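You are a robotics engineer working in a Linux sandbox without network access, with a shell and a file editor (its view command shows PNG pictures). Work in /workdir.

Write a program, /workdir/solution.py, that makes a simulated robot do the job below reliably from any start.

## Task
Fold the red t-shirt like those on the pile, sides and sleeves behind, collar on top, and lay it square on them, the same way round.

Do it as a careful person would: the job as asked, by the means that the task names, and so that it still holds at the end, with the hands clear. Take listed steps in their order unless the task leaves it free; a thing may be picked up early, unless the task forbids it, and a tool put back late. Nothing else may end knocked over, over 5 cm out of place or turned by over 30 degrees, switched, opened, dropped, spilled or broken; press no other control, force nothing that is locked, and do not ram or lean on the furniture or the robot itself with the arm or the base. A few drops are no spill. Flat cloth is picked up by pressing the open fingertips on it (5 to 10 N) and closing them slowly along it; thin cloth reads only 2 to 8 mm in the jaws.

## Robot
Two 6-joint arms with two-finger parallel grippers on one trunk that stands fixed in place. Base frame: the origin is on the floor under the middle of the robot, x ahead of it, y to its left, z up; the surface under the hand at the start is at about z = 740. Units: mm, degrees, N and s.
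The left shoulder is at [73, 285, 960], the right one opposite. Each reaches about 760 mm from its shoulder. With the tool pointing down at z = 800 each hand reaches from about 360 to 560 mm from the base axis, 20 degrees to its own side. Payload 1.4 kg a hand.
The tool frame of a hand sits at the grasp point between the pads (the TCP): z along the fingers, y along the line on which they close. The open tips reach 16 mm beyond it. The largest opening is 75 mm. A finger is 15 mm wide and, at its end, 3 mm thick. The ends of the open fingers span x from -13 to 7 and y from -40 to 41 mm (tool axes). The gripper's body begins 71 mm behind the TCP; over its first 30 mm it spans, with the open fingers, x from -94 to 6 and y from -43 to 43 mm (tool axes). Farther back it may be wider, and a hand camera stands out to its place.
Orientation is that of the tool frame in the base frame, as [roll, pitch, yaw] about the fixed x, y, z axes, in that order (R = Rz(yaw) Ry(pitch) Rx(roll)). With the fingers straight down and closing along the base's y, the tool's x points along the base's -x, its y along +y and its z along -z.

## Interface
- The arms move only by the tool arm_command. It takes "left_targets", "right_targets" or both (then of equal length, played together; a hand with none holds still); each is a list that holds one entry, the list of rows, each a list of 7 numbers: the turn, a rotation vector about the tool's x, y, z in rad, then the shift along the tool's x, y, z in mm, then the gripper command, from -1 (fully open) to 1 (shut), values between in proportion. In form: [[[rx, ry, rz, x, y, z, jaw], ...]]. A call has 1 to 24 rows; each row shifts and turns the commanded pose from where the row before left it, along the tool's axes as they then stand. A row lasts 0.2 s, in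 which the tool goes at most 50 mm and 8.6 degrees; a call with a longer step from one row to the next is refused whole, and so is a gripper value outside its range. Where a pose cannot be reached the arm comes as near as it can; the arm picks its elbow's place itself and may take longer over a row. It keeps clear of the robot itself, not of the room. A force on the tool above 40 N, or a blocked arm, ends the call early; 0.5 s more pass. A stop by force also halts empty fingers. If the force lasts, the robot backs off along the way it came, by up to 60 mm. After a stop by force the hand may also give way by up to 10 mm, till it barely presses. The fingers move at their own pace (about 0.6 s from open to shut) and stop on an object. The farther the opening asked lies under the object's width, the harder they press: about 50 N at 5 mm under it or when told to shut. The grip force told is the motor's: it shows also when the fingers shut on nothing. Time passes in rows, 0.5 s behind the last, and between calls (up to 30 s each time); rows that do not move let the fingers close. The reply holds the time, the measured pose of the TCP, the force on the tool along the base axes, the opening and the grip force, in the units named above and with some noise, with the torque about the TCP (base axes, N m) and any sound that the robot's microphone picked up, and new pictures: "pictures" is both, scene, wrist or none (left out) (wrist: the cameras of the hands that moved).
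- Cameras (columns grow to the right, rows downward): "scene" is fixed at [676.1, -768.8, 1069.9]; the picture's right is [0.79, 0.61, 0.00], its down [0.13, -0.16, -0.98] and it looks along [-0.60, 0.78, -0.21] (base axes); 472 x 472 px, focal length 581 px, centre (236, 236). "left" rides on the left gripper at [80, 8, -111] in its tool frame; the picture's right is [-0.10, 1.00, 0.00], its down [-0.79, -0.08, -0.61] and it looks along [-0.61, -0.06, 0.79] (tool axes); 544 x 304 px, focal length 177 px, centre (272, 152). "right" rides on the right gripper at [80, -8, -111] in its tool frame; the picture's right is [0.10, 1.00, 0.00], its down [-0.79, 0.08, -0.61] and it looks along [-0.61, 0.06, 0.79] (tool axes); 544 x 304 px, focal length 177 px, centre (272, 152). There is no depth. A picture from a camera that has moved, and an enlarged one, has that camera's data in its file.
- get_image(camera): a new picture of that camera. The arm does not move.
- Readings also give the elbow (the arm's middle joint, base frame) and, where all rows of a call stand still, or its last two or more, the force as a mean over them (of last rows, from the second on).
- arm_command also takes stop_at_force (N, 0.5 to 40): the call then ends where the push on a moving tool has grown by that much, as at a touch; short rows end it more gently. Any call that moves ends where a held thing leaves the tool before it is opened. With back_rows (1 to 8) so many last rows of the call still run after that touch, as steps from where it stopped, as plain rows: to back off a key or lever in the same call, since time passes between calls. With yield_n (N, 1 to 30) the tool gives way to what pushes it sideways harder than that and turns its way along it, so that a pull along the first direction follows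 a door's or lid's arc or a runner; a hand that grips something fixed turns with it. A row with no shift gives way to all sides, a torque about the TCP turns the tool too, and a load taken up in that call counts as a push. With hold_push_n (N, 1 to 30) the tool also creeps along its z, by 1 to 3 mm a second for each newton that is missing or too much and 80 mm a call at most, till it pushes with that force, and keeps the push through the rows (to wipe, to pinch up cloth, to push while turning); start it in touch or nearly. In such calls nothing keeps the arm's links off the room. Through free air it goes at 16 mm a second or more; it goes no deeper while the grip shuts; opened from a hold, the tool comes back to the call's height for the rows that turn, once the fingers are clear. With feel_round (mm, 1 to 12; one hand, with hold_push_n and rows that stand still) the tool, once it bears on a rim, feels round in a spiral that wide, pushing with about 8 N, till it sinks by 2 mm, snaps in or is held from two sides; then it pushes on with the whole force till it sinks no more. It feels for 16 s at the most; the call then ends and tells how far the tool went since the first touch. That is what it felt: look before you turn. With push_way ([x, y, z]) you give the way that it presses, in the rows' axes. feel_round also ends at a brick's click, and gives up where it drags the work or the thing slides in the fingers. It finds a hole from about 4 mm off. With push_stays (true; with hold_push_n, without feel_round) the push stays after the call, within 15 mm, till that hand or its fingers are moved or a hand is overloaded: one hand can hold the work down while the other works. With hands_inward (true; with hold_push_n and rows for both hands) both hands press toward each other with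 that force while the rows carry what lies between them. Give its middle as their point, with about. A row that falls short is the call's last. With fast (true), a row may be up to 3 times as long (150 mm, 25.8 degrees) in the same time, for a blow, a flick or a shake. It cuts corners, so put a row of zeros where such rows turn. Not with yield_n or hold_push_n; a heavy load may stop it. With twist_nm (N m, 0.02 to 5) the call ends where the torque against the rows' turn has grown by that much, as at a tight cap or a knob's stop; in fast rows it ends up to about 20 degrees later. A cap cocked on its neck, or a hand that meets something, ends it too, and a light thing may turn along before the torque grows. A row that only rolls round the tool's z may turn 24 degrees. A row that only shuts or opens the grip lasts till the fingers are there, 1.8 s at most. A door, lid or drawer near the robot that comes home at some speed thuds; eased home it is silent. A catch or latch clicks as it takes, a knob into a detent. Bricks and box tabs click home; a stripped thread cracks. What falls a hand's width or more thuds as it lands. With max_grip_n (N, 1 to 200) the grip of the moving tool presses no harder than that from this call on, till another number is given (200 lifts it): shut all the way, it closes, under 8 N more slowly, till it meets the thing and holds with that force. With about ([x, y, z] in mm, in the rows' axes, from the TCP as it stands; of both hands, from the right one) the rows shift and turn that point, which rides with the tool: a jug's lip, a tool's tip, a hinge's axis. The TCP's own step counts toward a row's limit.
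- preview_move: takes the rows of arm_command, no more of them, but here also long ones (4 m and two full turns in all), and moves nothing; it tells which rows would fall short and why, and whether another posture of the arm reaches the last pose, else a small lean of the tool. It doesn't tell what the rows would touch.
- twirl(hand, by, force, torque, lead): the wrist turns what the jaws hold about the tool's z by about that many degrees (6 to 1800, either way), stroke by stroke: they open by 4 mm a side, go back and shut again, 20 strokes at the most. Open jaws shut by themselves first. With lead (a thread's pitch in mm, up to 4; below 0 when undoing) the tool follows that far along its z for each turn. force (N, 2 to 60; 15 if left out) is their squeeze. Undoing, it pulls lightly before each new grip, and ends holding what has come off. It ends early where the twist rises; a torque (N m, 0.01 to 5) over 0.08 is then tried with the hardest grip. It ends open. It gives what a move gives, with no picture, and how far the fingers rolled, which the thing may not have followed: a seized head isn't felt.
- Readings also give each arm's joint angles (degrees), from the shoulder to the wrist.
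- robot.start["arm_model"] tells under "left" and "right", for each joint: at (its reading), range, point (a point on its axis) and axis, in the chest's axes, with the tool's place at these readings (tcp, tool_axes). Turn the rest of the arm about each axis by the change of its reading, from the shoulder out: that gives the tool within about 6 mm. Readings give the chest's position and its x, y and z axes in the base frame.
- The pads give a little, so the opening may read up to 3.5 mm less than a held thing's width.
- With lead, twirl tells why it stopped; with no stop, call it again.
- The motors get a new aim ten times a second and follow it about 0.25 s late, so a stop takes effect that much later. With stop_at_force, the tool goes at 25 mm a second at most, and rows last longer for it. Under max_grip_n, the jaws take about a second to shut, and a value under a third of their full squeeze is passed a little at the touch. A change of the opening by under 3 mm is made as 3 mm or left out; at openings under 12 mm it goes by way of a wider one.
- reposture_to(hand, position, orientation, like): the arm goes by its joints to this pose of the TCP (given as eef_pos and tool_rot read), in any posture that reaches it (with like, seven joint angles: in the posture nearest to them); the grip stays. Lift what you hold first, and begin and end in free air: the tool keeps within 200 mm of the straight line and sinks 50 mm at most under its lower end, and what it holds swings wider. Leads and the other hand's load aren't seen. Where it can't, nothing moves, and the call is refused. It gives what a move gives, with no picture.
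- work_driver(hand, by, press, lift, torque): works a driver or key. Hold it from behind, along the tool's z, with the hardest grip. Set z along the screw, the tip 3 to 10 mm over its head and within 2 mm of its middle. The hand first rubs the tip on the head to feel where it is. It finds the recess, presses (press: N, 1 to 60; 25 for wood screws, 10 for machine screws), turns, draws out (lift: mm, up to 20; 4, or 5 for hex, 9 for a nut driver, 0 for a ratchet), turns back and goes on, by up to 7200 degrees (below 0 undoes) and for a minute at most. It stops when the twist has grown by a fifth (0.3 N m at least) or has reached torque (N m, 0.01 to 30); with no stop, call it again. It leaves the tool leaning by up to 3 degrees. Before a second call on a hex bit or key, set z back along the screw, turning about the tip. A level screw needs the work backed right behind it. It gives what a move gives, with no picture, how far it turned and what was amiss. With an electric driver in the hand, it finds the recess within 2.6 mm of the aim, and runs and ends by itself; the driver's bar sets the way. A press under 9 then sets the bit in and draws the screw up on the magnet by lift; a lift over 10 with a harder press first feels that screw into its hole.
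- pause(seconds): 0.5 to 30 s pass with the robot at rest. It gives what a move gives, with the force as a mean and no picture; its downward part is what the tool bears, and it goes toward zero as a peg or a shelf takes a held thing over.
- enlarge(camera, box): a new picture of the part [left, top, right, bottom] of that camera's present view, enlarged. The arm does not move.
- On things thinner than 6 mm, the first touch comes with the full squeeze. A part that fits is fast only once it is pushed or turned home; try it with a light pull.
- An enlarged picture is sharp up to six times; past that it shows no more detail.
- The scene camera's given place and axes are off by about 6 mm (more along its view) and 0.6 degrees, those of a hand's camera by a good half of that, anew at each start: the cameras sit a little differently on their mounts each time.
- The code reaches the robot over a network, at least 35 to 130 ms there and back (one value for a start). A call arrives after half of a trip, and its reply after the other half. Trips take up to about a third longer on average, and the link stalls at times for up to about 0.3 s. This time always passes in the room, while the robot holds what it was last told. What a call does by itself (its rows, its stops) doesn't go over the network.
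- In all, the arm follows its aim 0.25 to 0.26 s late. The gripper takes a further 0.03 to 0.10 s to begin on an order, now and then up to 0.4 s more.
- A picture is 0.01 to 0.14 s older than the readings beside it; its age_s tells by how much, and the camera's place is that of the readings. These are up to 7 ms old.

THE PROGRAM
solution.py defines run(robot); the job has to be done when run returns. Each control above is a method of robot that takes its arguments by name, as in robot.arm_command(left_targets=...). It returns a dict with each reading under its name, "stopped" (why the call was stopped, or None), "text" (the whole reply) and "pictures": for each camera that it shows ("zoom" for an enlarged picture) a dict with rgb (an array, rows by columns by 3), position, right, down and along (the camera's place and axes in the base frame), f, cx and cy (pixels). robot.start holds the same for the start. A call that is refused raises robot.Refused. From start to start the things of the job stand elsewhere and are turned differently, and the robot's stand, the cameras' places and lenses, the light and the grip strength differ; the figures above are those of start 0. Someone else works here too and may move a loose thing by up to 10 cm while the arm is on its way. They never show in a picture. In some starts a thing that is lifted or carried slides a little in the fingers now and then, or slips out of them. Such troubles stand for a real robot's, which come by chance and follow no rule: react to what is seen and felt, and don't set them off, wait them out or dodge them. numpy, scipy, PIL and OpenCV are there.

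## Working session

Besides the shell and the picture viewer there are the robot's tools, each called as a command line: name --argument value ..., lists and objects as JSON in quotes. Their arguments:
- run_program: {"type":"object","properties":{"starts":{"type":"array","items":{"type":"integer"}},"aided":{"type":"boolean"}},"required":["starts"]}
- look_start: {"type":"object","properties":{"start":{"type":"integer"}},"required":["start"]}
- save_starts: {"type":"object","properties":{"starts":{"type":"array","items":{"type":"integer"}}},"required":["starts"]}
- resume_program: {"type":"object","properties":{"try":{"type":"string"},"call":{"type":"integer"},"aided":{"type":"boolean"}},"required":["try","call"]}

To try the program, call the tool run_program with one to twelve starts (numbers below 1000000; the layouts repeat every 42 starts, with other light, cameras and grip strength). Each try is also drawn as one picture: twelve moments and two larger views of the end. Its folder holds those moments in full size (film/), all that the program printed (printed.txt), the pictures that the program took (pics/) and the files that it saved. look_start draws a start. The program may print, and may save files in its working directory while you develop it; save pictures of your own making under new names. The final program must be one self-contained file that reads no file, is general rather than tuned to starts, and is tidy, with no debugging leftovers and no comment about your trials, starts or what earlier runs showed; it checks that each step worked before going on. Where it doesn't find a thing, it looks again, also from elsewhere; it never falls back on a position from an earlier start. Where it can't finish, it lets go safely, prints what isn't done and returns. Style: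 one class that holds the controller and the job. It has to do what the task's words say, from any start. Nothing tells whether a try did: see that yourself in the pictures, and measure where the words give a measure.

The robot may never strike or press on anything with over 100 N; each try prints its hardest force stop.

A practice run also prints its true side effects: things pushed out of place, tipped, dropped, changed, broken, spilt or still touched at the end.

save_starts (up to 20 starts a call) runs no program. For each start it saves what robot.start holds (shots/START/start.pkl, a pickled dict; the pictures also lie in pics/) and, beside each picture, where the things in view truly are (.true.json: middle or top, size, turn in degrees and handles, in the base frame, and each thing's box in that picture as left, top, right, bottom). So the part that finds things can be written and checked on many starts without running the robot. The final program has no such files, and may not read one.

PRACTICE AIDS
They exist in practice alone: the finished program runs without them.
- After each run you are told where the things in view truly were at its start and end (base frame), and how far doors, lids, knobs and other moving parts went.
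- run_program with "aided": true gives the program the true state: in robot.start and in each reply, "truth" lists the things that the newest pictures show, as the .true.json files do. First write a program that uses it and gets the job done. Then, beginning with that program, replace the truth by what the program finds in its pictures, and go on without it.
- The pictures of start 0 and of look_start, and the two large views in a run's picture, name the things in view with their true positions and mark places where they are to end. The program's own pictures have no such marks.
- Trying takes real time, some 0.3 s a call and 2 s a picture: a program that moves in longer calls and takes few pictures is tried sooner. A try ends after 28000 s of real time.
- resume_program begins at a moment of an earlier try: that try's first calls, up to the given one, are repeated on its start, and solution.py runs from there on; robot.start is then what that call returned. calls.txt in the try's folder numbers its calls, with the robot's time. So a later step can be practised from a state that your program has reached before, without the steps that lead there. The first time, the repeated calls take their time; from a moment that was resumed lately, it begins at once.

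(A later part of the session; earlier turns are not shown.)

View /workdir/view/m.jpg

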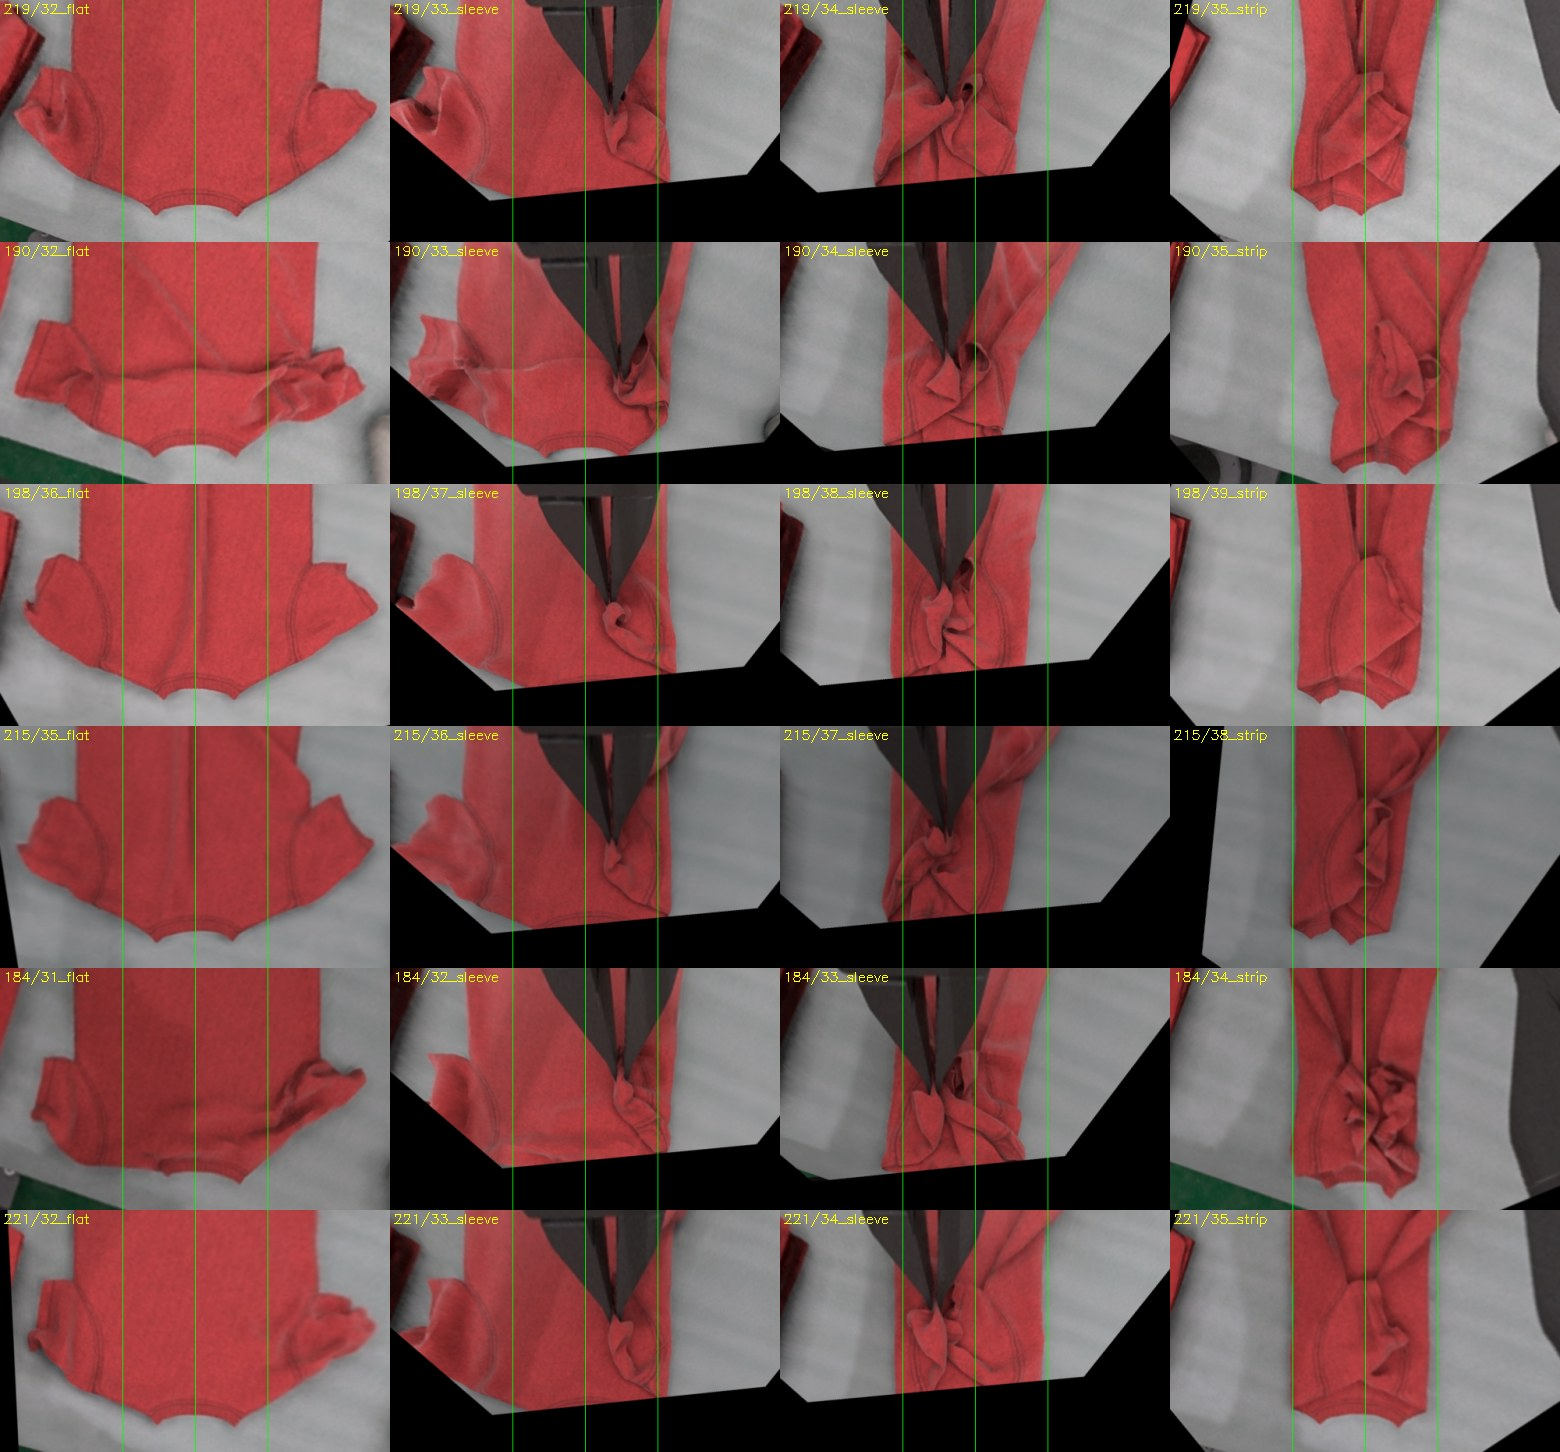

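```bash
cd /workdir; wc -l dev/core.py dev/lab.py dev/exp24.py; sed -n 1,420p dev/core.py
```

```text
 1032 dev/core.py
   70 dev/lab.py
   57 dev/exp24.py
 1159 total
"""Fold the red t-shirt from the basket and lay it on the pile of folded ones."""
from collections import namedtuple
from contextlib import suppress
from itertools import product

import cv2
import numpy as np
from scipy.ndimage import map_coordinates
from scipy.optimize import least_squares, minimize
from scipy.spatial.transform import Rotation, Slerp

UP = np.array([0.0, 0.0, 1.0])
SIDE = {"left": 1.0, "right": -1.0}

# The arm: links (mm), the bend built into the forearm and the joints' ranges (degrees).
UPPER_ARM, FOREARM, WRIST, HAND, BEND = 264.0, 252.3, 74.0, np.array([44.0, 0.0, 166.4]), 13.76
LOW = np.array([-148.0, -88, 2, -88, 2, -118])
HIGH = np.array([173.0, 118, 175, 88, 178, 118])
FINGER = 16.0
WIDEST = 75.0
REST = np.array([-15.0, 0, 105, 70, 90, 0])
# Postures that show the table in front of the robot from many sides.
SURVEY = {
    "left": [[-21, -6, 123, 79, 43, 99], [45, 22, 55, 74, 84, 107], [34, -3, 89, 51, 66, 86],
             [36, 6, 125, 2, 59, -91], [25, 39, 61, 72, 92, -32], [77, 11, 114, 76, 134, -100]],
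    "right": [[-39, -3, 138, 67, 45, 101], [-30, -5, 136, 27, 41, 108], [20, 11, 123, 11, 53, 105],
              [44, 37, 49, 71, 85, 99], [55, 34, 73, 79, 131, -2], [20, -23, 149, 10, 50, -102]],
}
# Spread of an arm's errors: joint zeros, camera shift, camera turn, shift of the whole arm.
ERROR_SPREAD = np.repeat([0.6, 2.5, 3.5, 0.35, 4.0], 3)

# The table and what stands on it. Charts of it have 1 mm pixels, columns along x, rows along y.
TABLE, PILE_TOP, RIM = 740.0, 779.0, 820.0
CHART_ORIGIN, CHART_SIZE = np.array([100.0, -1060.0]), (700, 1340)
BASKET_HALF, PILE_HALF = np.array([148.0, 113.0]), np.array([114.5, 94.5])
# The flat shirt, measured from the middle of its neck: u toward the hem, v to the left.
TOP_EDGE = ([0, 25, 51, 132, 238], [0, -3, -13, 33, 92])
LENGTH, BODY_HALF = 410.0, 154.0
# The strip that is left once the sides are folded in: its half width, and where the hands take it.
STRIP_HALF, GRIP_ACROSS, GRIP_FROM, GRIP_TO = 93.0, 68.0, 8.0, 60.0
DROP = LENGTH + 7 - GRIP_TO

Place = namedtuple("Place", "middle angle")
BASKET_ZONE = Place(np.array([420.0, -310.0, RIM]), 0.0)
ASIDE = Place(np.array([325.0, -840.0, RIM]), -65.0)
HANG = np.array([465.0, -200.0, 1380.0])
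View = namedtuple("View", "rgb eye axes focal centre free")


class Setback(Exception):
    """A step did not work out."""


class FaceUp(Setback):
    """The shirt has come to lie on its back."""


def vec(*values):
    return np.array(values, float)


def unit(v):
    return np.asarray(v, float) / max(np.linalg.norm(v), 1e-9)


def turn(axis, degrees):
    return Rotation.from_rotvec(unit(axis) * np.radians(degrees)).as_matrix()


def heading(degrees):
    a = np.radians(degrees)
    return np.stack([np.cos(a), np.sin(a), 0 * a], -1)


def angle_of(v):
    return np.degrees(np.arctan2(v[1], v[0]))


def level(point, z):
    return vec(point[0], point[1], z)


def tool(yaw, lean):
    """Tool axes with the fingers down, leaning toward the heading yaw and closing across it."""
    return turn(UP, yaw) @ turn([0, 1, 0], 180 - lean)


def foot(hand):
    return vec(60, 300 * SIDE[hand], 960)


def bearing(hand, point):
    return angle_of(point - foot(hand))


def forward(hand, q):
    """Place and axes of the tool for one set of joint angles or for an array of sets."""
    q, s = np.asarray(q, float), -SIDE[hand]
    out, pitch = heading(s * q[..., 0]), q[..., 1:4].sum(-1)
    place = foot(hand) + 20 * out
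    for length, slope in ((UPPER_ARM, q[..., 1]), (FOREARM, q[..., 1] + q[..., 2] - BEND), (WRIST, pitch)):
        slope = np.radians(slope)[..., None]
        place = place + length * (out * np.sin(slope) + UP * np.cos(slope))
    arm = Rotation.from_euler("ZY", np.stack([s * q[..., 0], pitch], -1), degrees=True)
    wrist = Rotation.from_euler("XZ", np.stack([s * (q[..., 4] - 90), s * q[..., 5]], -1), degrees=True)
    axes = (arm * wrist).as_matrix()
    return place + axes @ HAND, axes


def inverse(hand, place, axes):
    """Joint angles for a tool pose; out of reach, the arm is stretched toward it."""
    s, w = -SIDE[hand], place - axes @ HAND - foot(hand)
    yaw = angle_of(w)
    out = heading(yaw)
    pitch = (np.degrees(np.arctan2(axes[:, 2] @ out, axes[2, 2])) + 60) % 360 - 60
    m = tool(yaw, 180 - pitch).T @ axes
    u, v = w @ out - 20 - WRIST * np.sin(np.radians(pitch)), w[2] - WRIST * np.cos(np.radians(pitch))
    elbow = np.arccos(np.clip((u * u + v * v - UPPER_ARM ** 2 - FOREARM ** 2) / (2 * UPPER_ARM * FOREARM), -1, 1))
    lift = np.degrees(np.arctan2(u, v) - np.arctan2(FOREARM * np.sin(elbow), UPPER_ARM + FOREARM * np.cos(elbow)))
    elbow = np.degrees(elbow) + BEND
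    return vec(s * yaw, lift, elbow, pitch - lift - elbow, 90 + s * np.degrees(np.arctan2(-m[1, 2], m[2, 2])),
               s * np.degrees(np.arctan2(-m[0, 1], m[0, 0])))


def comfortable(q, height):
    """Whether no joint is near its limit, nor the elbow stretched; only the table is worth a long reach."""
    return min((q - LOW).min(), (HIGH - q).min()) >= 3 and q[2] - BEND >= np.interp(height, [800, 1000], [15, 36])


def rows_along(tracks, openings, step, gently):
    """The rows that take the hands along these tracks of joint readings, in time with each other."""
    poses = {hand: forward(hand, track) for hand, track in tracks.items()}
    poses = {hand: (p, Rotation.from_matrix(a)) for hand, (p, a) in poses.items()}
    cost = np.max([np.maximum(np.linalg.norm(np.diff(p, axis=0), axis=1) / step,
                              np.degrees((r[:-1].inv() * r[1:]).magnitude()) / 8) for p, r in poses.values()], 0)
    clock = np.r_[0, np.cumsum(cost + 1e-6)]
    share = np.linspace(0, 1, int(np.ceil(clock[-1] * (1.6 if gently else 1))) + 1)
    ticks = clock[-1] * ((1 - np.cos(np.pi * share)) / 2 if gently else share)
    rows = {}
    for hand, (p, r) in poses.items():
        p, r = np.array([np.interp(ticks, clock, c) for c in p.T]).T, Slerp(clock, r)(ticks)
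        rows[hand] = np.c_[(r[:-1].inv() * r[1:]).as_rotvec(), r[:-1].inv().apply(np.diff(p, axis=0)),
                           np.full(len(ticks) - 1, 1 - 2 * openings[hand] / WIDEST)].tolist()
    return rows


def drift(hand, error):
    """Shift of an arm with these errors; its readings agree with the room in front of its foot."""
    q = vec(20, 15, 115, 50, 90, 20)
    return error[12:] + forward(hand, q)[0] - forward(hand, q + error[:6])[0]


def corrected(view, hand, q, error):
    """The view with the camera where it truly is on an arm with these errors."""
    (p0, a0), (p1, a1) = forward(hand, q), forward(hand, q + error[:6])
    mount = Rotation.from_rotvec(np.radians(error[9:12])).as_matrix()
    return view._replace(eye=p1 + drift(hand, error) + a1 @ (a0.T @ (view.eye - p0) + error[6:9]),
                         axes=view.axes @ a0 @ mount.T @ a1.T)


def project(view, points):
    d = (points - view.eye) @ view.axes.T
    return view.centre + view.focal * d[..., :2] / np.maximum(d[..., 2:], 1e-3)


def rays(view, pixels):
    d = (np.asarray(pixels, float) - view.centre) / view.focal
    return np.concatenate([d, np.ones_like(d[..., :1])], -1) @ view.axes


def finger_clearance(u, v, opening=0.0):
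    """How far a direction (in pixels from a hand camera's centre) lies clear of the gripper."""
    return np.minimum(70 - v, np.maximum(-34 - v, 0.85 * (abs(u) - 0.65 * (v + 34 + opening))))


def chart(view, z):
    """The picture spread out on the level z, and where it shows that level."""
    x, y = np.meshgrid(*(o + np.arange(n, dtype=np.float32) for o, n in zip(CHART_ORIGIN, CHART_SIZE)))
    uv = project(view, np.stack([x, y, np.full_like(x, z)], -1)).astype(np.float32) - 0.5
    uv = np.clip(uv, -9, 9999)
    return cv2.remap(view.rgb, uv, None, cv2.INTER_LINEAR), cv2.remap(view.free, uv, None, cv2.INTER_NEAREST) > 0


def white_balance(rgb):
    """Gains that take the colour cast out of a camera's picture of the grey table."""
    light = rgb.min(2)
    grey = np.median(rgb[light >= np.percentile(light, 60)], 0)
    return grey.min() / grey


def redness(rgb):
    r, g, b = np.moveaxis(rgb.astype(np.float32), -1, 0)
    return (r - g - 2 * np.maximum(g - b, 0)) / (r + g + 20)


def is_red(rgb):
    return redness(rgb) > 0.2


def outlines(mask, least):
    """Outlines of the patches of a mask that cover at least so many pixels, the largest first."""
    found = cv2.findContours(mask.astype(np.uint8), cv2.RETR_EXTERNAL, cv2.CHAIN_APPROX_NONE)[0]
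    return sorted((c[:, 0] for c in found if cv2.contourArea(c) >= least), key=cv2.contourArea, reverse=True)


def filled(outline, shape):
    return cv2.drawContours(np.zeros(shape[:2], np.uint8), [outline], 0, 1, -1) > 0


def disc(size):
    return cv2.getStructuringElement(cv2.MORPH_ELLIPSE, (size, size))


def closed(mask, size):
    return cv2.morphologyEx(mask.astype(np.uint8), cv2.MORPH_CLOSE, disc(size)) > 0


def middle_of(mask):
    return np.argwhere(mask).mean(0)[::-1] + CHART_ORIGIN


def whiteness(rgb, patch):
    """How white the largest light spot inside a red patch is, from 0 to 1."""
    white = np.clip(1.15 - redness(rgb) / 0.3, 0, 1) * cv2.erode(patch.astype(np.uint8), disc(7))
    spots = outlines(white > 0.5, 0)
    return white * cv2.dilate(filled(spots[0], rgb.shape).astype(np.uint8), disc(15)) if spots else 0 * white


def printed_patch(rgb):
    """The red patch of a chart that encloses the most print, and that print."""
    patches = [filled(o, rgb.shape) for o in outlines(closed(is_red(rgb), 31), 15000)]
    prints = [whiteness(rgb, patch) for patch in patches]
    best = max(zip(patches, prints), key=lambda pair: (pair[1] > 0.5).sum(), default=None)
    return best if best and (best[1] > 0.5).sum() > 2000 else None


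def match_print(pattern, white):
    """The affine map that lays the pattern on the print in a chart, or None."""
    warp = np.float32(np.c_[np.eye(2), middle_of(white > 0.5) - CHART_ORIGIN - (len(pattern) - 1) / 2])
    try:
        for blur in (4, 2):
            score, warp = cv2.findTransformECC(cv2.GaussianBlur(pattern, (0, 0), blur),
                                               cv2.GaussianBlur(white, (0, 0), blur), warp, cv2.MOTION_AFFINE)
    except cv2.error:
        return None
    return warp if score > 0.88 else None


def fit_rim(views, near):
    """Place of the basket whose rim, a thin light line, is best seen around a point, or None."""
    total, count = 0.0, 1e-3
    for view in views:
        rgb, seen = chart(view, RIM)
        light = cv2.GaussianBlur(rgb.min(2).astype(np.float32), (0, 0), 1.2)
        light = np.log(np.maximum(light, 0.5 * np.percentile(light[seen], 80)))
        ridge = cv2.morphologyEx(light, cv2.MORPH_TOPHAT, np.ones((13, 13), np.uint8))
        total, count = total + np.minimum(ridge, 0.15) * (seen & ~is_red(rgb)), count + seen
    ridge = np.float32(total / count)
    along = np.linspace(-0.85, 0.85, 12)
    rim = np.concatenate([np.c_[along, s + 0 * along][:, ::k] for s in (-1, 1) for k in (-1, 1)]) * BASKET_HALF

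    def support(image, poses):
        u, v = heading(poses[:, 2:])[..., :2], heading(poses[:, 2:] + 90)[..., :2]
        points = poses[:, None, :2] + rim[:, :1] * u + rim[:, 1:] * v - CHART_ORIGIN
        values = map_coordinates(image, [points[..., 1], points[..., 0]], order=1)
        return np.sqrt(values.reshape(len(poses), 4, -1).mean(2) + 1e-3).mean(1) ** 2

    steps = np.arange(-120, 121, 5.0)
    poses = np.stack(np.meshgrid(near.middle[0] + steps, near.middle[1] + steps, near.angle + np.arange(-45, 46, 3)), -1).reshape(-1, 3)
    best = poses[np.argmax(support(cv2.GaussianBlur(ridge, (0, 0), 3), poses))]
    fit = minimize(lambda x: -support(ridge, x[None])[0], best, method="Nelder-Mead",
                   options={"initial_simplex": best + np.r_[np.zeros((1, 3)), np.diag([3, 3, 1.5])]})
    return Place(level(fit.x, RIM), fit.x[2]) if -fit.fun > 0.05 else None


def lowest_ray(view, near=None):
    """The steepest ray to the hanging shirt: near the vertical through a ray, or else under its lowest broad lobe.

    Of two lobes that hang about equally low, the one on the right is the hem's and the other a sleeve.
    """
    found = [outline for outline in outlines(is_red(view.rgb), 1000) if rays(view, outline)[:, 2].max() > 0]
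    if not found:
        return None

    def directions(mask):
        d = rays(view, np.argwhere(mask)[:, ::-1] + 0.5)
        return d / np.linalg.norm(d, axis=1, keepdims=True)

    shirt, width = filled(found[0], view.rgb.shape), 0.05
    if near is None:
        depth = cv2.distanceTransform(np.uint8(shirt), cv2.DIST_L2, 5)
        broad, right = directions(depth >= min(12, depth.max())), heading(angle_of(HANG - view.eye) - 90)
        near, width = broad[np.argmin(broad[:, 2] - np.interp(broad @ right, [0.03, 0.11], [0, 0.07]))], 0.07
    shirt = directions(shirt)
    shirt = shirt[abs(shirt @ unit(np.cross(near, UP))) < width]
    return unit(shirt[shirt[:, 2] < shirt[:, 2].min() + 0.01].mean(0)) if len(shirt) else None


def spot(place, u, v, z):
    """The point u along a place's heading and v to the left of it, at the height z."""
    return level(place.middle + u * heading(place.angle) + v * heading(place.angle + 90), z)


def sample(image, place, u, v):
    """A chart's values at points given along and across a place's heading."""
    along, across = heading(place.angle), heading(place.angle + 90)
    x, y = (place.middle[i] - CHART_ORIGIN[i] + u * along[i] + v * across[i] for i in (0, 1))
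    return map_coordinates(np.float32(image), np.broadcast_arrays(y, x), order=1)


def shirt_patch(view, pile):
    """The patch of the chart that the shirt covers beside the pile, and whether its print shows."""
    rgb, seen = chart(view, TABLE + 4)
    corners = np.array([spot(pile, i * (PILE_HALF[0] + 4), j * (PILE_HALF[1] + 4), pile.middle[2] + 6)
                        for i in (-1, 1) for j in (-1, 1)])
    cast = view.eye + (corners - view.eye) * (view.eye[2] - TABLE - 4) / (view.eye[2] - corners[0, 2])
    hidden = filled(cv2.convexHull(np.int32(np.r_[corners, cast][:, :2] - CHART_ORIGIN)), rgb.shape)
    red = cv2.morphologyEx(np.uint8(is_red(rgb) & seen & ~hidden), cv2.MORPH_OPEN, disc(5))
    found = outlines(red, 8000)
    if not found:
        return None, False
    patch = filled(found[0], rgb.shape)
    return patch, (whiteness(rgb, patch) > 0.5).sum() > 1000


def top_edge(right, left):
    """Points of the shirt's top edge, so far to the right and left, with the way into the cloth."""
    v = np.r_[np.arange(-right, left + 1, 8.0), np.arange(-56, 57, 8.0)]
    return np.c_[np.interp(abs(v), *TOP_EDGE), v, 1.1 + 0 * v, 0 * v]


def body_outline():
    """Points round the flat shirt without its sleeves, with the way into the cloth."""
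    seams = [(u, side * BODY_HALF, 0, -side) for u in np.arange(210.0, 380, 12) for side in (-1, 1)]
    return np.r_[top_edge(125, 125), seams, [(LENGTH + 8, v, -1, 0) for v in np.arange(-120.0, 121, 20)]]


def fit_edge(patch, edge, near, reach=70.0, swing=24):
    """Place of the neck, heading for the hem, at which these edge points fit the patch best, and the misfit."""
    inside = np.uint8(patch)
    distance = cv2.distanceTransform(1 - inside, cv2.DIST_L2, 5) - cv2.distanceTransform(inside, cv2.DIST_L2, 5)

    def misfit(poses):
        along, across = heading(poses[:, 2:])[..., :2], heading(poses[:, 2:] + 90)[..., :2]
        total = 0
        for depth in (-6, 0, 6):
            u, v = (edge[:, :2] + depth * edge[:, 2:]).T[..., None]
            points = poses[:, None, :2] - CHART_ORIGIN + u * along + v * across
            total += np.log1p(((map_coordinates(distance, points.T[::-1], order=1, mode="nearest") + depth) / 3) ** 2)
        return total.mean(0) / 3

    border = outlines(patch, 0)[0][::3] + CHART_ORIGIN
    border = np.r_[border[np.linalg.norm(border - near.middle[:2], axis=1) < reach], [near.middle[:2]]]
    poses = np.array([(x, y, near.angle + a) for x, y in border for a in range(-swing, swing + 1, 3)])
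    best = poses[np.argmin(misfit(poses))]
    fit = minimize(lambda x: misfit(x[None])[0], best, method="Nelder-Mead",
                   options={"initial_simplex": best + np.r_[np.zeros((1, 3)), np.diag([2, 2, 2])]})
    return Place(level(fit.x, TABLE), fit.x[2]), fit.fun


def sleeve_spot(patch, neck, side):
    """Where to pinch the sleeve on this side, so far along and out from the neck; None if it is not spread out."""
    u, v = np.arange(20.0, 250), np.arange(BODY_HALF - 20, 280)
    covered = sample(patch, neck, u[:, None], side * v) > 0.5
    wide = np.flatnonzero(covered.sum(0) > 28)
    if not len(wide) or v[wide[-1]] < BODY_HALF + 25:
        return None
    out = min(wide[-1] - 24, 194 - int(v[0]))
    return u[covered[:, out + 10:out + 20].any(1)].mean(), v[out]


def side_edges(patch, neck, u):
    """How far the shirt reaches to the right and to the left of its middle line, so far from the neck."""
    v = np.arange(-300.0, 301)
    covered = sample(patch, neck, np.asarray(u, float)[:, None], v) > 0.5
    return -np.where(covered, v, 0).min(1), np.where(covered, v, 0).max(1)


def crossing(eyes, directions):
    """The point nearest to all rays."""
    across = [np.eye(3) - np.outer(d, d) for d in directions]
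    return np.linalg.lstsq(sum(across), sum(a @ e for a, e in zip(across, eyes)), rcond=None)[0]


def area(middle, half_x, half_y, z):
    return region(Place(middle, 0), (-half_x, half_x), (-half_y, half_y), z)


def region(place, along, across, z):
    """A grid of points over a rectangle that is given along and across a place's heading."""
    return np.array([spot(place, u, v, z) for u in np.linspace(*along, 5) for v in np.linspace(*across, 7)])


class ShirtFolder:
    """Drives both arms in the room's true frame and does the job with them."""

    def __init__(self, robot):
        self.robot = robot
        self.state = dict(robot.start)
        self.error = {hand: np.zeros(15) for hand in SIDE}
        self.jaw = {hand: min(self.state[hand + "_opening"], WIDEST) for hand in SIDE}
        self.mount, self.gains, self.grips = {}, {}, {}
        self.pile = None
        for hand in SIDE:
            picture, (place, axes) = robot.start["pictures"][hand], self.read_pose(hand)
            self.mount[hand] = (axes.T @ (picture["position"] - place),
                                np.array([picture[k] for k in ("right", "down", "along")]) @ axes)
            self.gains[hand] = white_balance(picture["rgb"])

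    # ---- Moving ----

    def call(self, name, **arguments):
        reply = getattr(self.robot, name)(**arguments)
        self.state.update(reply)
        return reply

    def read_pose(self, hand):
        axes = Rotation.from_euler("xyz", self.state[hand + "_tool_rot"], degrees=True).as_matrix()
        return vec(*self.state[hand + "_eef_pos"]), axes
```

```bash
cd /workdir; sed -n 420,740p dev/core.py
```

```text
    def joints(self, hand):
        return inverse(hand, *self.read_pose(hand))

    def pose(self, hand, q=None):
        """True place and axes of the fingertips, now or at these joint readings."""
        place, axes = forward(hand, (self.joints(hand) if q is None else q) + self.error[hand][:6])
        return place + drift(hand, self.error[hand]) + FINGER * axes[..., 2], axes

    def solve(self, hand, tip, axes):
        """Joint readings that put the fingertips there, leaning the tool as far as the reach asks."""
        tip, hinge = tip - drift(hand, self.error[hand]), heading(bearing(hand, tip) - 90)
        for height, lean in product((tip[2], TABLE), sorted(range(-60, 91), key=abs)):
            leant = turn(hinge, lean) @ axes
            for _ in range(4):
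                q = inverse(hand, tip - FINGER * leant[:, 2], leant) - self.error[hand][:6]
                if abs(q[5]) < HIGH[5] - 4:
                    break
                leant = leant @ turn(UP, SIDE[hand] * (q[5] - np.sign(q[5]) * (HIGH[5] - 6)))
            if comfortable(q, height):
                return q
        raise Setback(f"the {hand} hand cannot reach {tip.round()}")

    def send(self, rows, **options):
        for i in range(0, max(map(len, rows.values())), 24):
            reply = self.call("arm_command", **{h + "_targets": [r[i:i + 24]] for h, r in rows.items()}, **options)
            if reply["stopped"]:
                raise Setback(reply["stopped"].split(";")[0])

    def follow(self, tracks, step=44.0, gently=False):
        """Go through finely spaced joint readings, taking them up again where the hands stop short."""
        for _ in range(3):
            self.send(rows_along(tracks, self.jaw, step, gently))
            gaps = np.max([np.linalg.norm(forward(h, t)[0] - self.read_pose(h)[0], axis=1) for h, t in tracks.items()], 0)
            if gaps[-1] < 30:
                return
            tracks = {hand: [self.joints(hand), *track[np.argmin(gaps):]] for hand, track in tracks.items()}
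        raise Setback("a hand falls short of its aim")

    def swing(self, postures, **pace):
        """Go to joint readings by turning the joints evenly."""
        self.follow({hand: np.linspace(self.joints(hand), q, 40) for hand, q in postures.items()}, **pace)

    def travel(self, ways, step=44.0, gently=False):
        """Take the fingertips along straight lines through poses, as many for each hand."""
        tracks = {}
        for hand, way in ways.items():
            tracks[hand] = [self.joints(hand)]
            for (p0, a0), (p1, a1) in zip([self.pose(hand)] + way, way):
                spin = Rotation.from_matrix(a0.T @ a1).as_rotvec()
                for t in np.linspace(0, 1, 13)[1:]:
                    axes = a0 @ Rotation.from_rotvec(t * spin).as_matrix()
                    tracks[hand].append(self.solve(hand, p0 + t * (p1 - p0), axes))
        self.follow(tracks, step, gently)

    def settle(self, goals, within=3.5):
        """Take up what the soft joints have left short of these poses."""
        for _ in range(2):
            short = {h: [g] for h, g in goals.items() if np.linalg.norm(self.pose(h)[0] - g[0]) > within}
            if short:
                self.travel(short)

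    def jaws(self, openings, rows=1, **options):
        """Bring the jaws to these openings over so many rows while the tools stand still."""
        steps = {hand: np.linspace(self.jaw[hand], opening, rows + 1)[1:] for hand, opening in openings.items()}
        self.jaw.update(openings)
        self.send({h: [[0.0] * 6 + [1 - 2 * float(o) / WIDEST] for o in s] for h, s in steps.items()}, **options)

    def holds(self, hand):
        return self.jaw[hand] == 0 and self.state[hand + "_opening"] > 0.8

    def check_hold(self, *hands):
        if not all(map(self.holds, hands)):
            raise Setback("the shirt slipped from the fingers")

    # ---- Seeing ----

    def snap(self, hand, points=None):
        """A view from a hand's camera, enlarged to the points if any are given."""
        picture = self.call("get_image", camera=hand)["pictures"][hand]
        view = self.as_view(hand, picture)
        if points is not None:
            uv = project(view, points)
            box = np.r_[np.maximum(uv.min(0) - 12, 0), np.minimum(uv.max(0) + 12, view.rgb.shape[1::-1])]
            view = self.as_view(hand, self.call("enlarge", camera=hand, box=[int(b) for b in box])["pictures"]["zoom"])
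        return view

    def as_view(self, hand, picture):
        view = View(np.uint8(picture["rgb"] * self.gains[hand]), vec(*picture["position"]),
                    np.array([picture[k] for k in ("right", "down", "along")]), picture["f"],
                    vec(picture["cx"], picture["cy"]), None)
        pixels = np.stack(np.meshgrid(*map(np.arange, view.rgb.shape[1::-1])), -1)
        d = rays(view, pixels) @ self.read_pose(hand)[1] @ self.mount[hand][1].T
        free = finger_clearance(*np.moveaxis(177 * d[..., :2] / d[..., 2:], -1, 0), self.jaw[hand]) > 0
        return corrected(view._replace(free=free.astype(np.uint8)), hand, self.joints(hand), self.error[hand])

    def viewpoint(self, hand, points, lowest=930.0):
        """Joint readings from which the camera sees level points large, squarely and clear of the fingers."""
        offset, camera = self.mount[hand]
        low, high = np.maximum(LOW + 6, [-95, -35, 35, -90, 35, -120]), np.minimum(HIGH - 6, [75, 120, 180, 90, 145, 120])

        def merit(q):
            tip, axes = self.pose(hand, q)
            eye = tip + axes @ (offset - FINGER * UP)
            d = points - eye[:, None]
            seen = d @ axes @ camera.T
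            u, v = np.moveaxis(177 * seen[..., :2] / np.maximum(seen[..., 2:], 1), -1, 0)
            margin = np.minimum(np.minimum(250 - abs(u), v + 150), finger_clearance(u, v)).min(1)
            distance = np.linalg.norm(d, axis=2)
            facing = np.maximum(-d[..., 2] / distance, 1e-6)
            return ((np.log(facing / distance ** 2) + 2 * facing).mean(1) + 0.1 * np.minimum(margin - 6, 0)
                    - 0.05 * np.maximum(lowest - np.minimum(tip[:, 2], eye[:, 2] - 20), 0)
                    - 0.05 * np.maximum(160 - np.minimum(tip[:, 0], eye[:, 0]), 0) - 0.002 * abs(q - REST).max(1))

        random = np.random.default_rng(0)
        q = random.uniform(low, high, (4000, 6))
        for spread in (15, 10, 6, 4, 2, 1):
            q = q[np.argsort(-merit(q))[:30]]
            q = np.clip(np.r_[q, np.repeat(q, 30, 0) + random.normal(0, spread, (900, 6))], low, high)
        return q[np.argmax(merit(q))]

    def aim(self, hand, points):
        self.jaw[hand] = 0.0
        self.swing({hand: self.viewpoint(hand, points)})
        self.call("pause", seconds=1.0)

    def look(self, hand, points):
        self.aim(hand, points)
        return self.snap(hand, points)

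    def rest(self, *hands):
        self.swing({hand: REST for hand in hands})

    def calibrate(self):
        """Find both arms' errors from the print on the pile as it shows from many postures; gives its place."""
        self.jaw = {hand: 0.0 for hand in SIDE}
        self.rest(*SIDE)
        for aside in (0, 6, -6):
            shots = []
            for hand in SIDE:
                for posture in SURVEY[hand]:
                    self.swing({hand: posture + vec(aside, 0, 0, 0, 0, 0)})
                    self.call("pause", seconds=0.5)
                    view = self.snap(hand)
                    found = printed_patch(chart(view, PILE_TOP)[0])
                    if found:
                        shots.append((hand, self.joints(hand), view, found[1]))
                self.rest(hand)
            mark = self.fit_errors(shots)
            if mark is not None:
                return mark
        raise Setback("the print on the pile is not to be made out")

    def fit_errors(self, shots):
        """Set the arms' errors so that all views of the print agree; gives its place, or None if they don't."""
        marks = 40.0 * np.array([(0, 0), (1, 0), (-1, 0), (0, 1), (0, -1)])
        seen = []
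        for *_, white in sorted(shots, key=lambda shot: -shot[2].axes[2, 2] ** 2):
            pattern = cv2.getRectSubPix(white, (161, 161), tuple(middle_of(white > 0.5) - CHART_ORIGIN))
            warps = [(shot, match_print(pattern, shot[3])) for shot in shots]
            seen = max(seen, [(hand, q, view, np.c_[marks + 80, np.ones(5)] @ warp.T + CHART_ORIGIN)
                              for (hand, q, view, _), warp in warps if warp is not None], key=len)
            if len(seen) == len(shots):
                break
        if min(sum(shot[0] == hand for shot in seen) for hand in SIDE) < 4:
            return None

        def misfit(x):
            points = x[30:33] + np.c_[marks @ (np.eye(2) + x[33:].reshape(2, 2)), np.zeros(5)]
            error = dict(zip(SIDE, x[:30].reshape(2, 15)))
            pixels = [project(corrected(view, hand, q, error[hand]), points)
                      - project(view, np.c_[spots, np.full(5, PILE_TOP)]) for hand, q, view, spots in seen]
            return np.r_[np.ravel(pixels) / 0.7, x[:30] / np.tile(ERROR_SPREAD, 2), (x[32] - PILE_TOP) / 3]

        fit = least_squares(misfit, np.r_[np.zeros(30), seen[0][3][0], PILE_TOP, np.zeros(4)], x_scale="jac")
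        if np.std(fit.fun[:-31]) > 1.5:
            return None
        self.error = dict(zip(SIDE, fit.x[:30].reshape(2, 15)))
        return fit.x[30:33]

    # ---- The pile and the basket ----

    def find_pile(self, near):
        """Place of the pile's top; its angle points to the collar."""
        for half in (150, 230):
            found = printed_patch(chart(self.look("left", area(near, half, half, PILE_TOP)), PILE_TOP)[0])
            if found:
                middle, size, angle = cv2.minAreaRect(outlines(found[0], 0)[0])
                near, angle = level(middle + CHART_ORIGIN, PILE_TOP), (angle + 45) % 90 - 45
                if abs(min(size) - 185) < 15 and abs(max(size) - 223) < 15:
                    return Place(near + 4 * heading(angle), angle)
        raise Setback("the pile is not to be seen")

    def find_basket(self, *places):
        """Place of the basket, looked for from several sides round each of these places."""
        for near in places:
            views = []
            for shift in (0, -90, 90):
                self.aim("right", area(near.middle + vec(0, shift, 0), 150, 130, RIM - 30))
                views.append(self.snap("right"))
                basket = fit_rim(views, near)
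                if basket:
                    return basket
        raise Setback("the basket is not to be seen")

    def move_basket(self, basket, goal):
        """Slide the basket to the goal, again if it does not stand there; gives its place."""
        for _ in range(4):
            basket = self.find_basket(*((goal, basket) if self.slide_basket(basket, goal) else (basket, goal)))
            if np.linalg.norm(basket.middle - goal.middle) < 28 and abs(basket.angle - goal.angle) < 12:
                return basket
        raise Setback("the basket does not go where it should")

    def slide_basket(self, basket, goal):
        """Take the basket by its left wall and slide it round the right arm's foot; tells whether it was held."""
        def grip_at(place):
            return level(place.middle + BASKET_HALF[1] * heading(place.angle + 90), RIM - 28), tool(place.angle, 30)

        base = level(foot("right"), RIM)
        ends = np.array([(np.linalg.norm(p.middle - base), bearing("right", p.middle), p.angle) for p in (basket, goal)])
        way = [grip_at(Place(base + r * heading(a), angle)) for r, a, angle in np.linspace(*ends, 7)[1:]]
        tip, axes = grip_at(basket)
        self.jaw["right"] = 44.0
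        self.swing({"right": self.solve("right", tip + 120 * UP, axes)})
        self.travel({"right": [(tip + 45 * UP, axes)]})
        self.settle({"right": (tip + 45 * UP, axes)})
        self.travel({"right": [(tip, axes)]}, 25)
        self.jaws({"right": 0.0})
        held = self.holds("right")
        if held:
            self.travel({"right": way})
        self.jaws({"right": 30.0})
        tip, axes = self.pose("right")
        self.travel({"right": [(tip + 50 * UP, axes), (tip - 50 * axes[:, 2] + 100 * UP, axes)]})
        return held

    # ---- Handling cloth ----

    def upright(self, hand, tip, lean=0.0, roll=0.0):
        """The reachable pose at tip whose tool leans nearest to so much away from the arm's foot."""
        return tip, self.pose(hand, self.solve(hand, tip, tool(bearing(hand, tip), lean) @ turn(UP, roll)))[1]

    def squarely(self, hand, tip, yaw, lean=0):
        """The pose at tip with level fingertips that close across yaw, leaning no more than the reach asks."""
        for axes in (tool(yaw, more) for more in range(lean, 46)):
            pressed = tip - drift(hand, self.error[hand]) - 22 * UP - (FINGER - 4) * axes[:, 2]
            if comfortable(inverse(hand, pressed, axes) - self.error[hand][:6], TABLE):
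                return tip, axes
        raise Setback(f"the {hand} hand cannot pinch at {tip.round()}")

    def pinch(self, spots, opening, push, hover):
        """Press the open fingertips on cloth at these poses and shut them; tells whether all hold some."""
        self.jaw.update({hand: opening for hand in spots})
        self.swing({hand: self.solve(hand, tip + hover * UP, axes) for hand, (tip, axes) in spots.items()})
        near = {hand: (tip + 12 * UP, axes) for hand, (tip, axes) in spots.items()}
        self.travel({hand: [pose] for hand, pose in near.items()})
        self.settle(near)
        ways = {hand: self.press(hand, push, np.interp(range(12), [4, 10], [opening, 0])) for hand in spots}
        self.travel({hand: [(self.pose(hand)[0] - 22 * way + 12 * UP, self.pose(hand)[1])] for hand, way in ways.items()})
        return all(map(self.holds, spots))

    def press(self, hand, push, openings, shift=np.zeros(3)):
        """Go through these openings with the fingertips pressed on the table; gives the way of the push.

        The soft wrist would skid if the push were not aimed back at the arm.
        """
        tip, axes = self.pose(hand)
        way = unit(-UP - (1.2 + 0.4 * axes[2, 2]) * level(axes[:, 2], 0) - 0.1 * heading(bearing(hand, tip)))
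        steps = np.diff(openings, prepend=openings[0])[:, None] / np.ptp(openings) * (shift @ axes)
        rows = np.c_[0 * steps, steps, 1 - 2 * openings / WIDEST].tolist()
        self.jaw[hand] = openings[-1]
        for rows in (rows, [[0.0] * 6 + rows[-1][6:]] * 3):
            if not self.call("arm_command", hold_push_n=float(-push * way[2]), push_way=(way @ axes).tolist(),
                             **{hand + "_targets": [rows]})["stopped"]:
                break
        return way

    def pinch_firmly(self, spots, inward, opening=46.0, hover=60.0):
        """Pinch; where that catches nothing, try again a little farther into the cloth."""
        for again in range(3):
            if self.pinch({hand: (tip + 6 * again * inward, axes) for hand, (tip, axes) in spots.items()},
                          opening + 6 * again, 6.5 + 1.5 * again, hover):
                return
            self.let_go({hand: np.zeros(3) for hand in spots}, 44.0)
        raise Setback("the fingers catch no cloth")

    def let_go(self, shifts, opening=32.0, rise=6.0):
        """Open the jaws, draw them off the cloth by these shifts and lift them."""
        self.jaws({hand: opening for hand in shifts})
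        poses = {hand: self.pose(hand) for hand in shifts}
        self.travel({hand: [(tip + shifts[hand] + rise * UP, axes), (tip + 1.2 * shifts[hand] + 70 * UP, axes)]
                     for hand, (tip, axes) in poses.items()}, 25)

    def set_down(self):
        """Lay down what the hands still hold, well beside the pile, and take them away."""
        holding = [hand for hand in SIDE if self.holds(hand)]
        for hand in SIDE:
            tip, axes = self.pose(hand)
            if holding[-1:] == [hand]:
                free = vec(380, -340 + 60 * SIDE[hand], 1180)
                self.travel({hand: [(level(tip, max(tip[2], 1180)), axes), self.upright(hand, free, 45),
                                    self.upright(hand, level(free, TABLE + 50))]})
            self.jaws({hand: 44.0})
            tip, axes = self.pose(hand)
            self.travel({hand: [(level(tip - 40 * axes[:, 2], max(tip[2], 960)), axes)]})
            self.rest(hand)

    # ---- From the basket to the table ----

    def take_from_basket(self, basket):
        """Pinch the sleeve at the near end of the heap and lift it; tells whether the shirt was in the basket."""
        view = self.look("right", area(basket.middle - 50 * heading(basket.angle), 90, 90, TABLE + 10))
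        along = heading(basket.angle)
        heaps = [o + CHART_ORIGIN for o in outlines(is_red(chart(view, TABLE + 8)[0]), 4000)]
        heaps = [o for o in heaps if np.linalg.norm(o.mean(0) - basket.middle[:2]) < 170]
        if not heaps:
            return False
        tip = spot(Place(level(heaps[0][np.argmin(heaps[0] @ along[:2])], 0), basket.angle), 17, -8, TABLE + 6)
        axes = self.pose("right", self.solve("right", tip + 10 * UP, tool(basket.angle, 0)))[1]
        self.watch_post()
        self.pinch_firmly({"right": (tip, axes)}, along, 45.0, 130.0)
```

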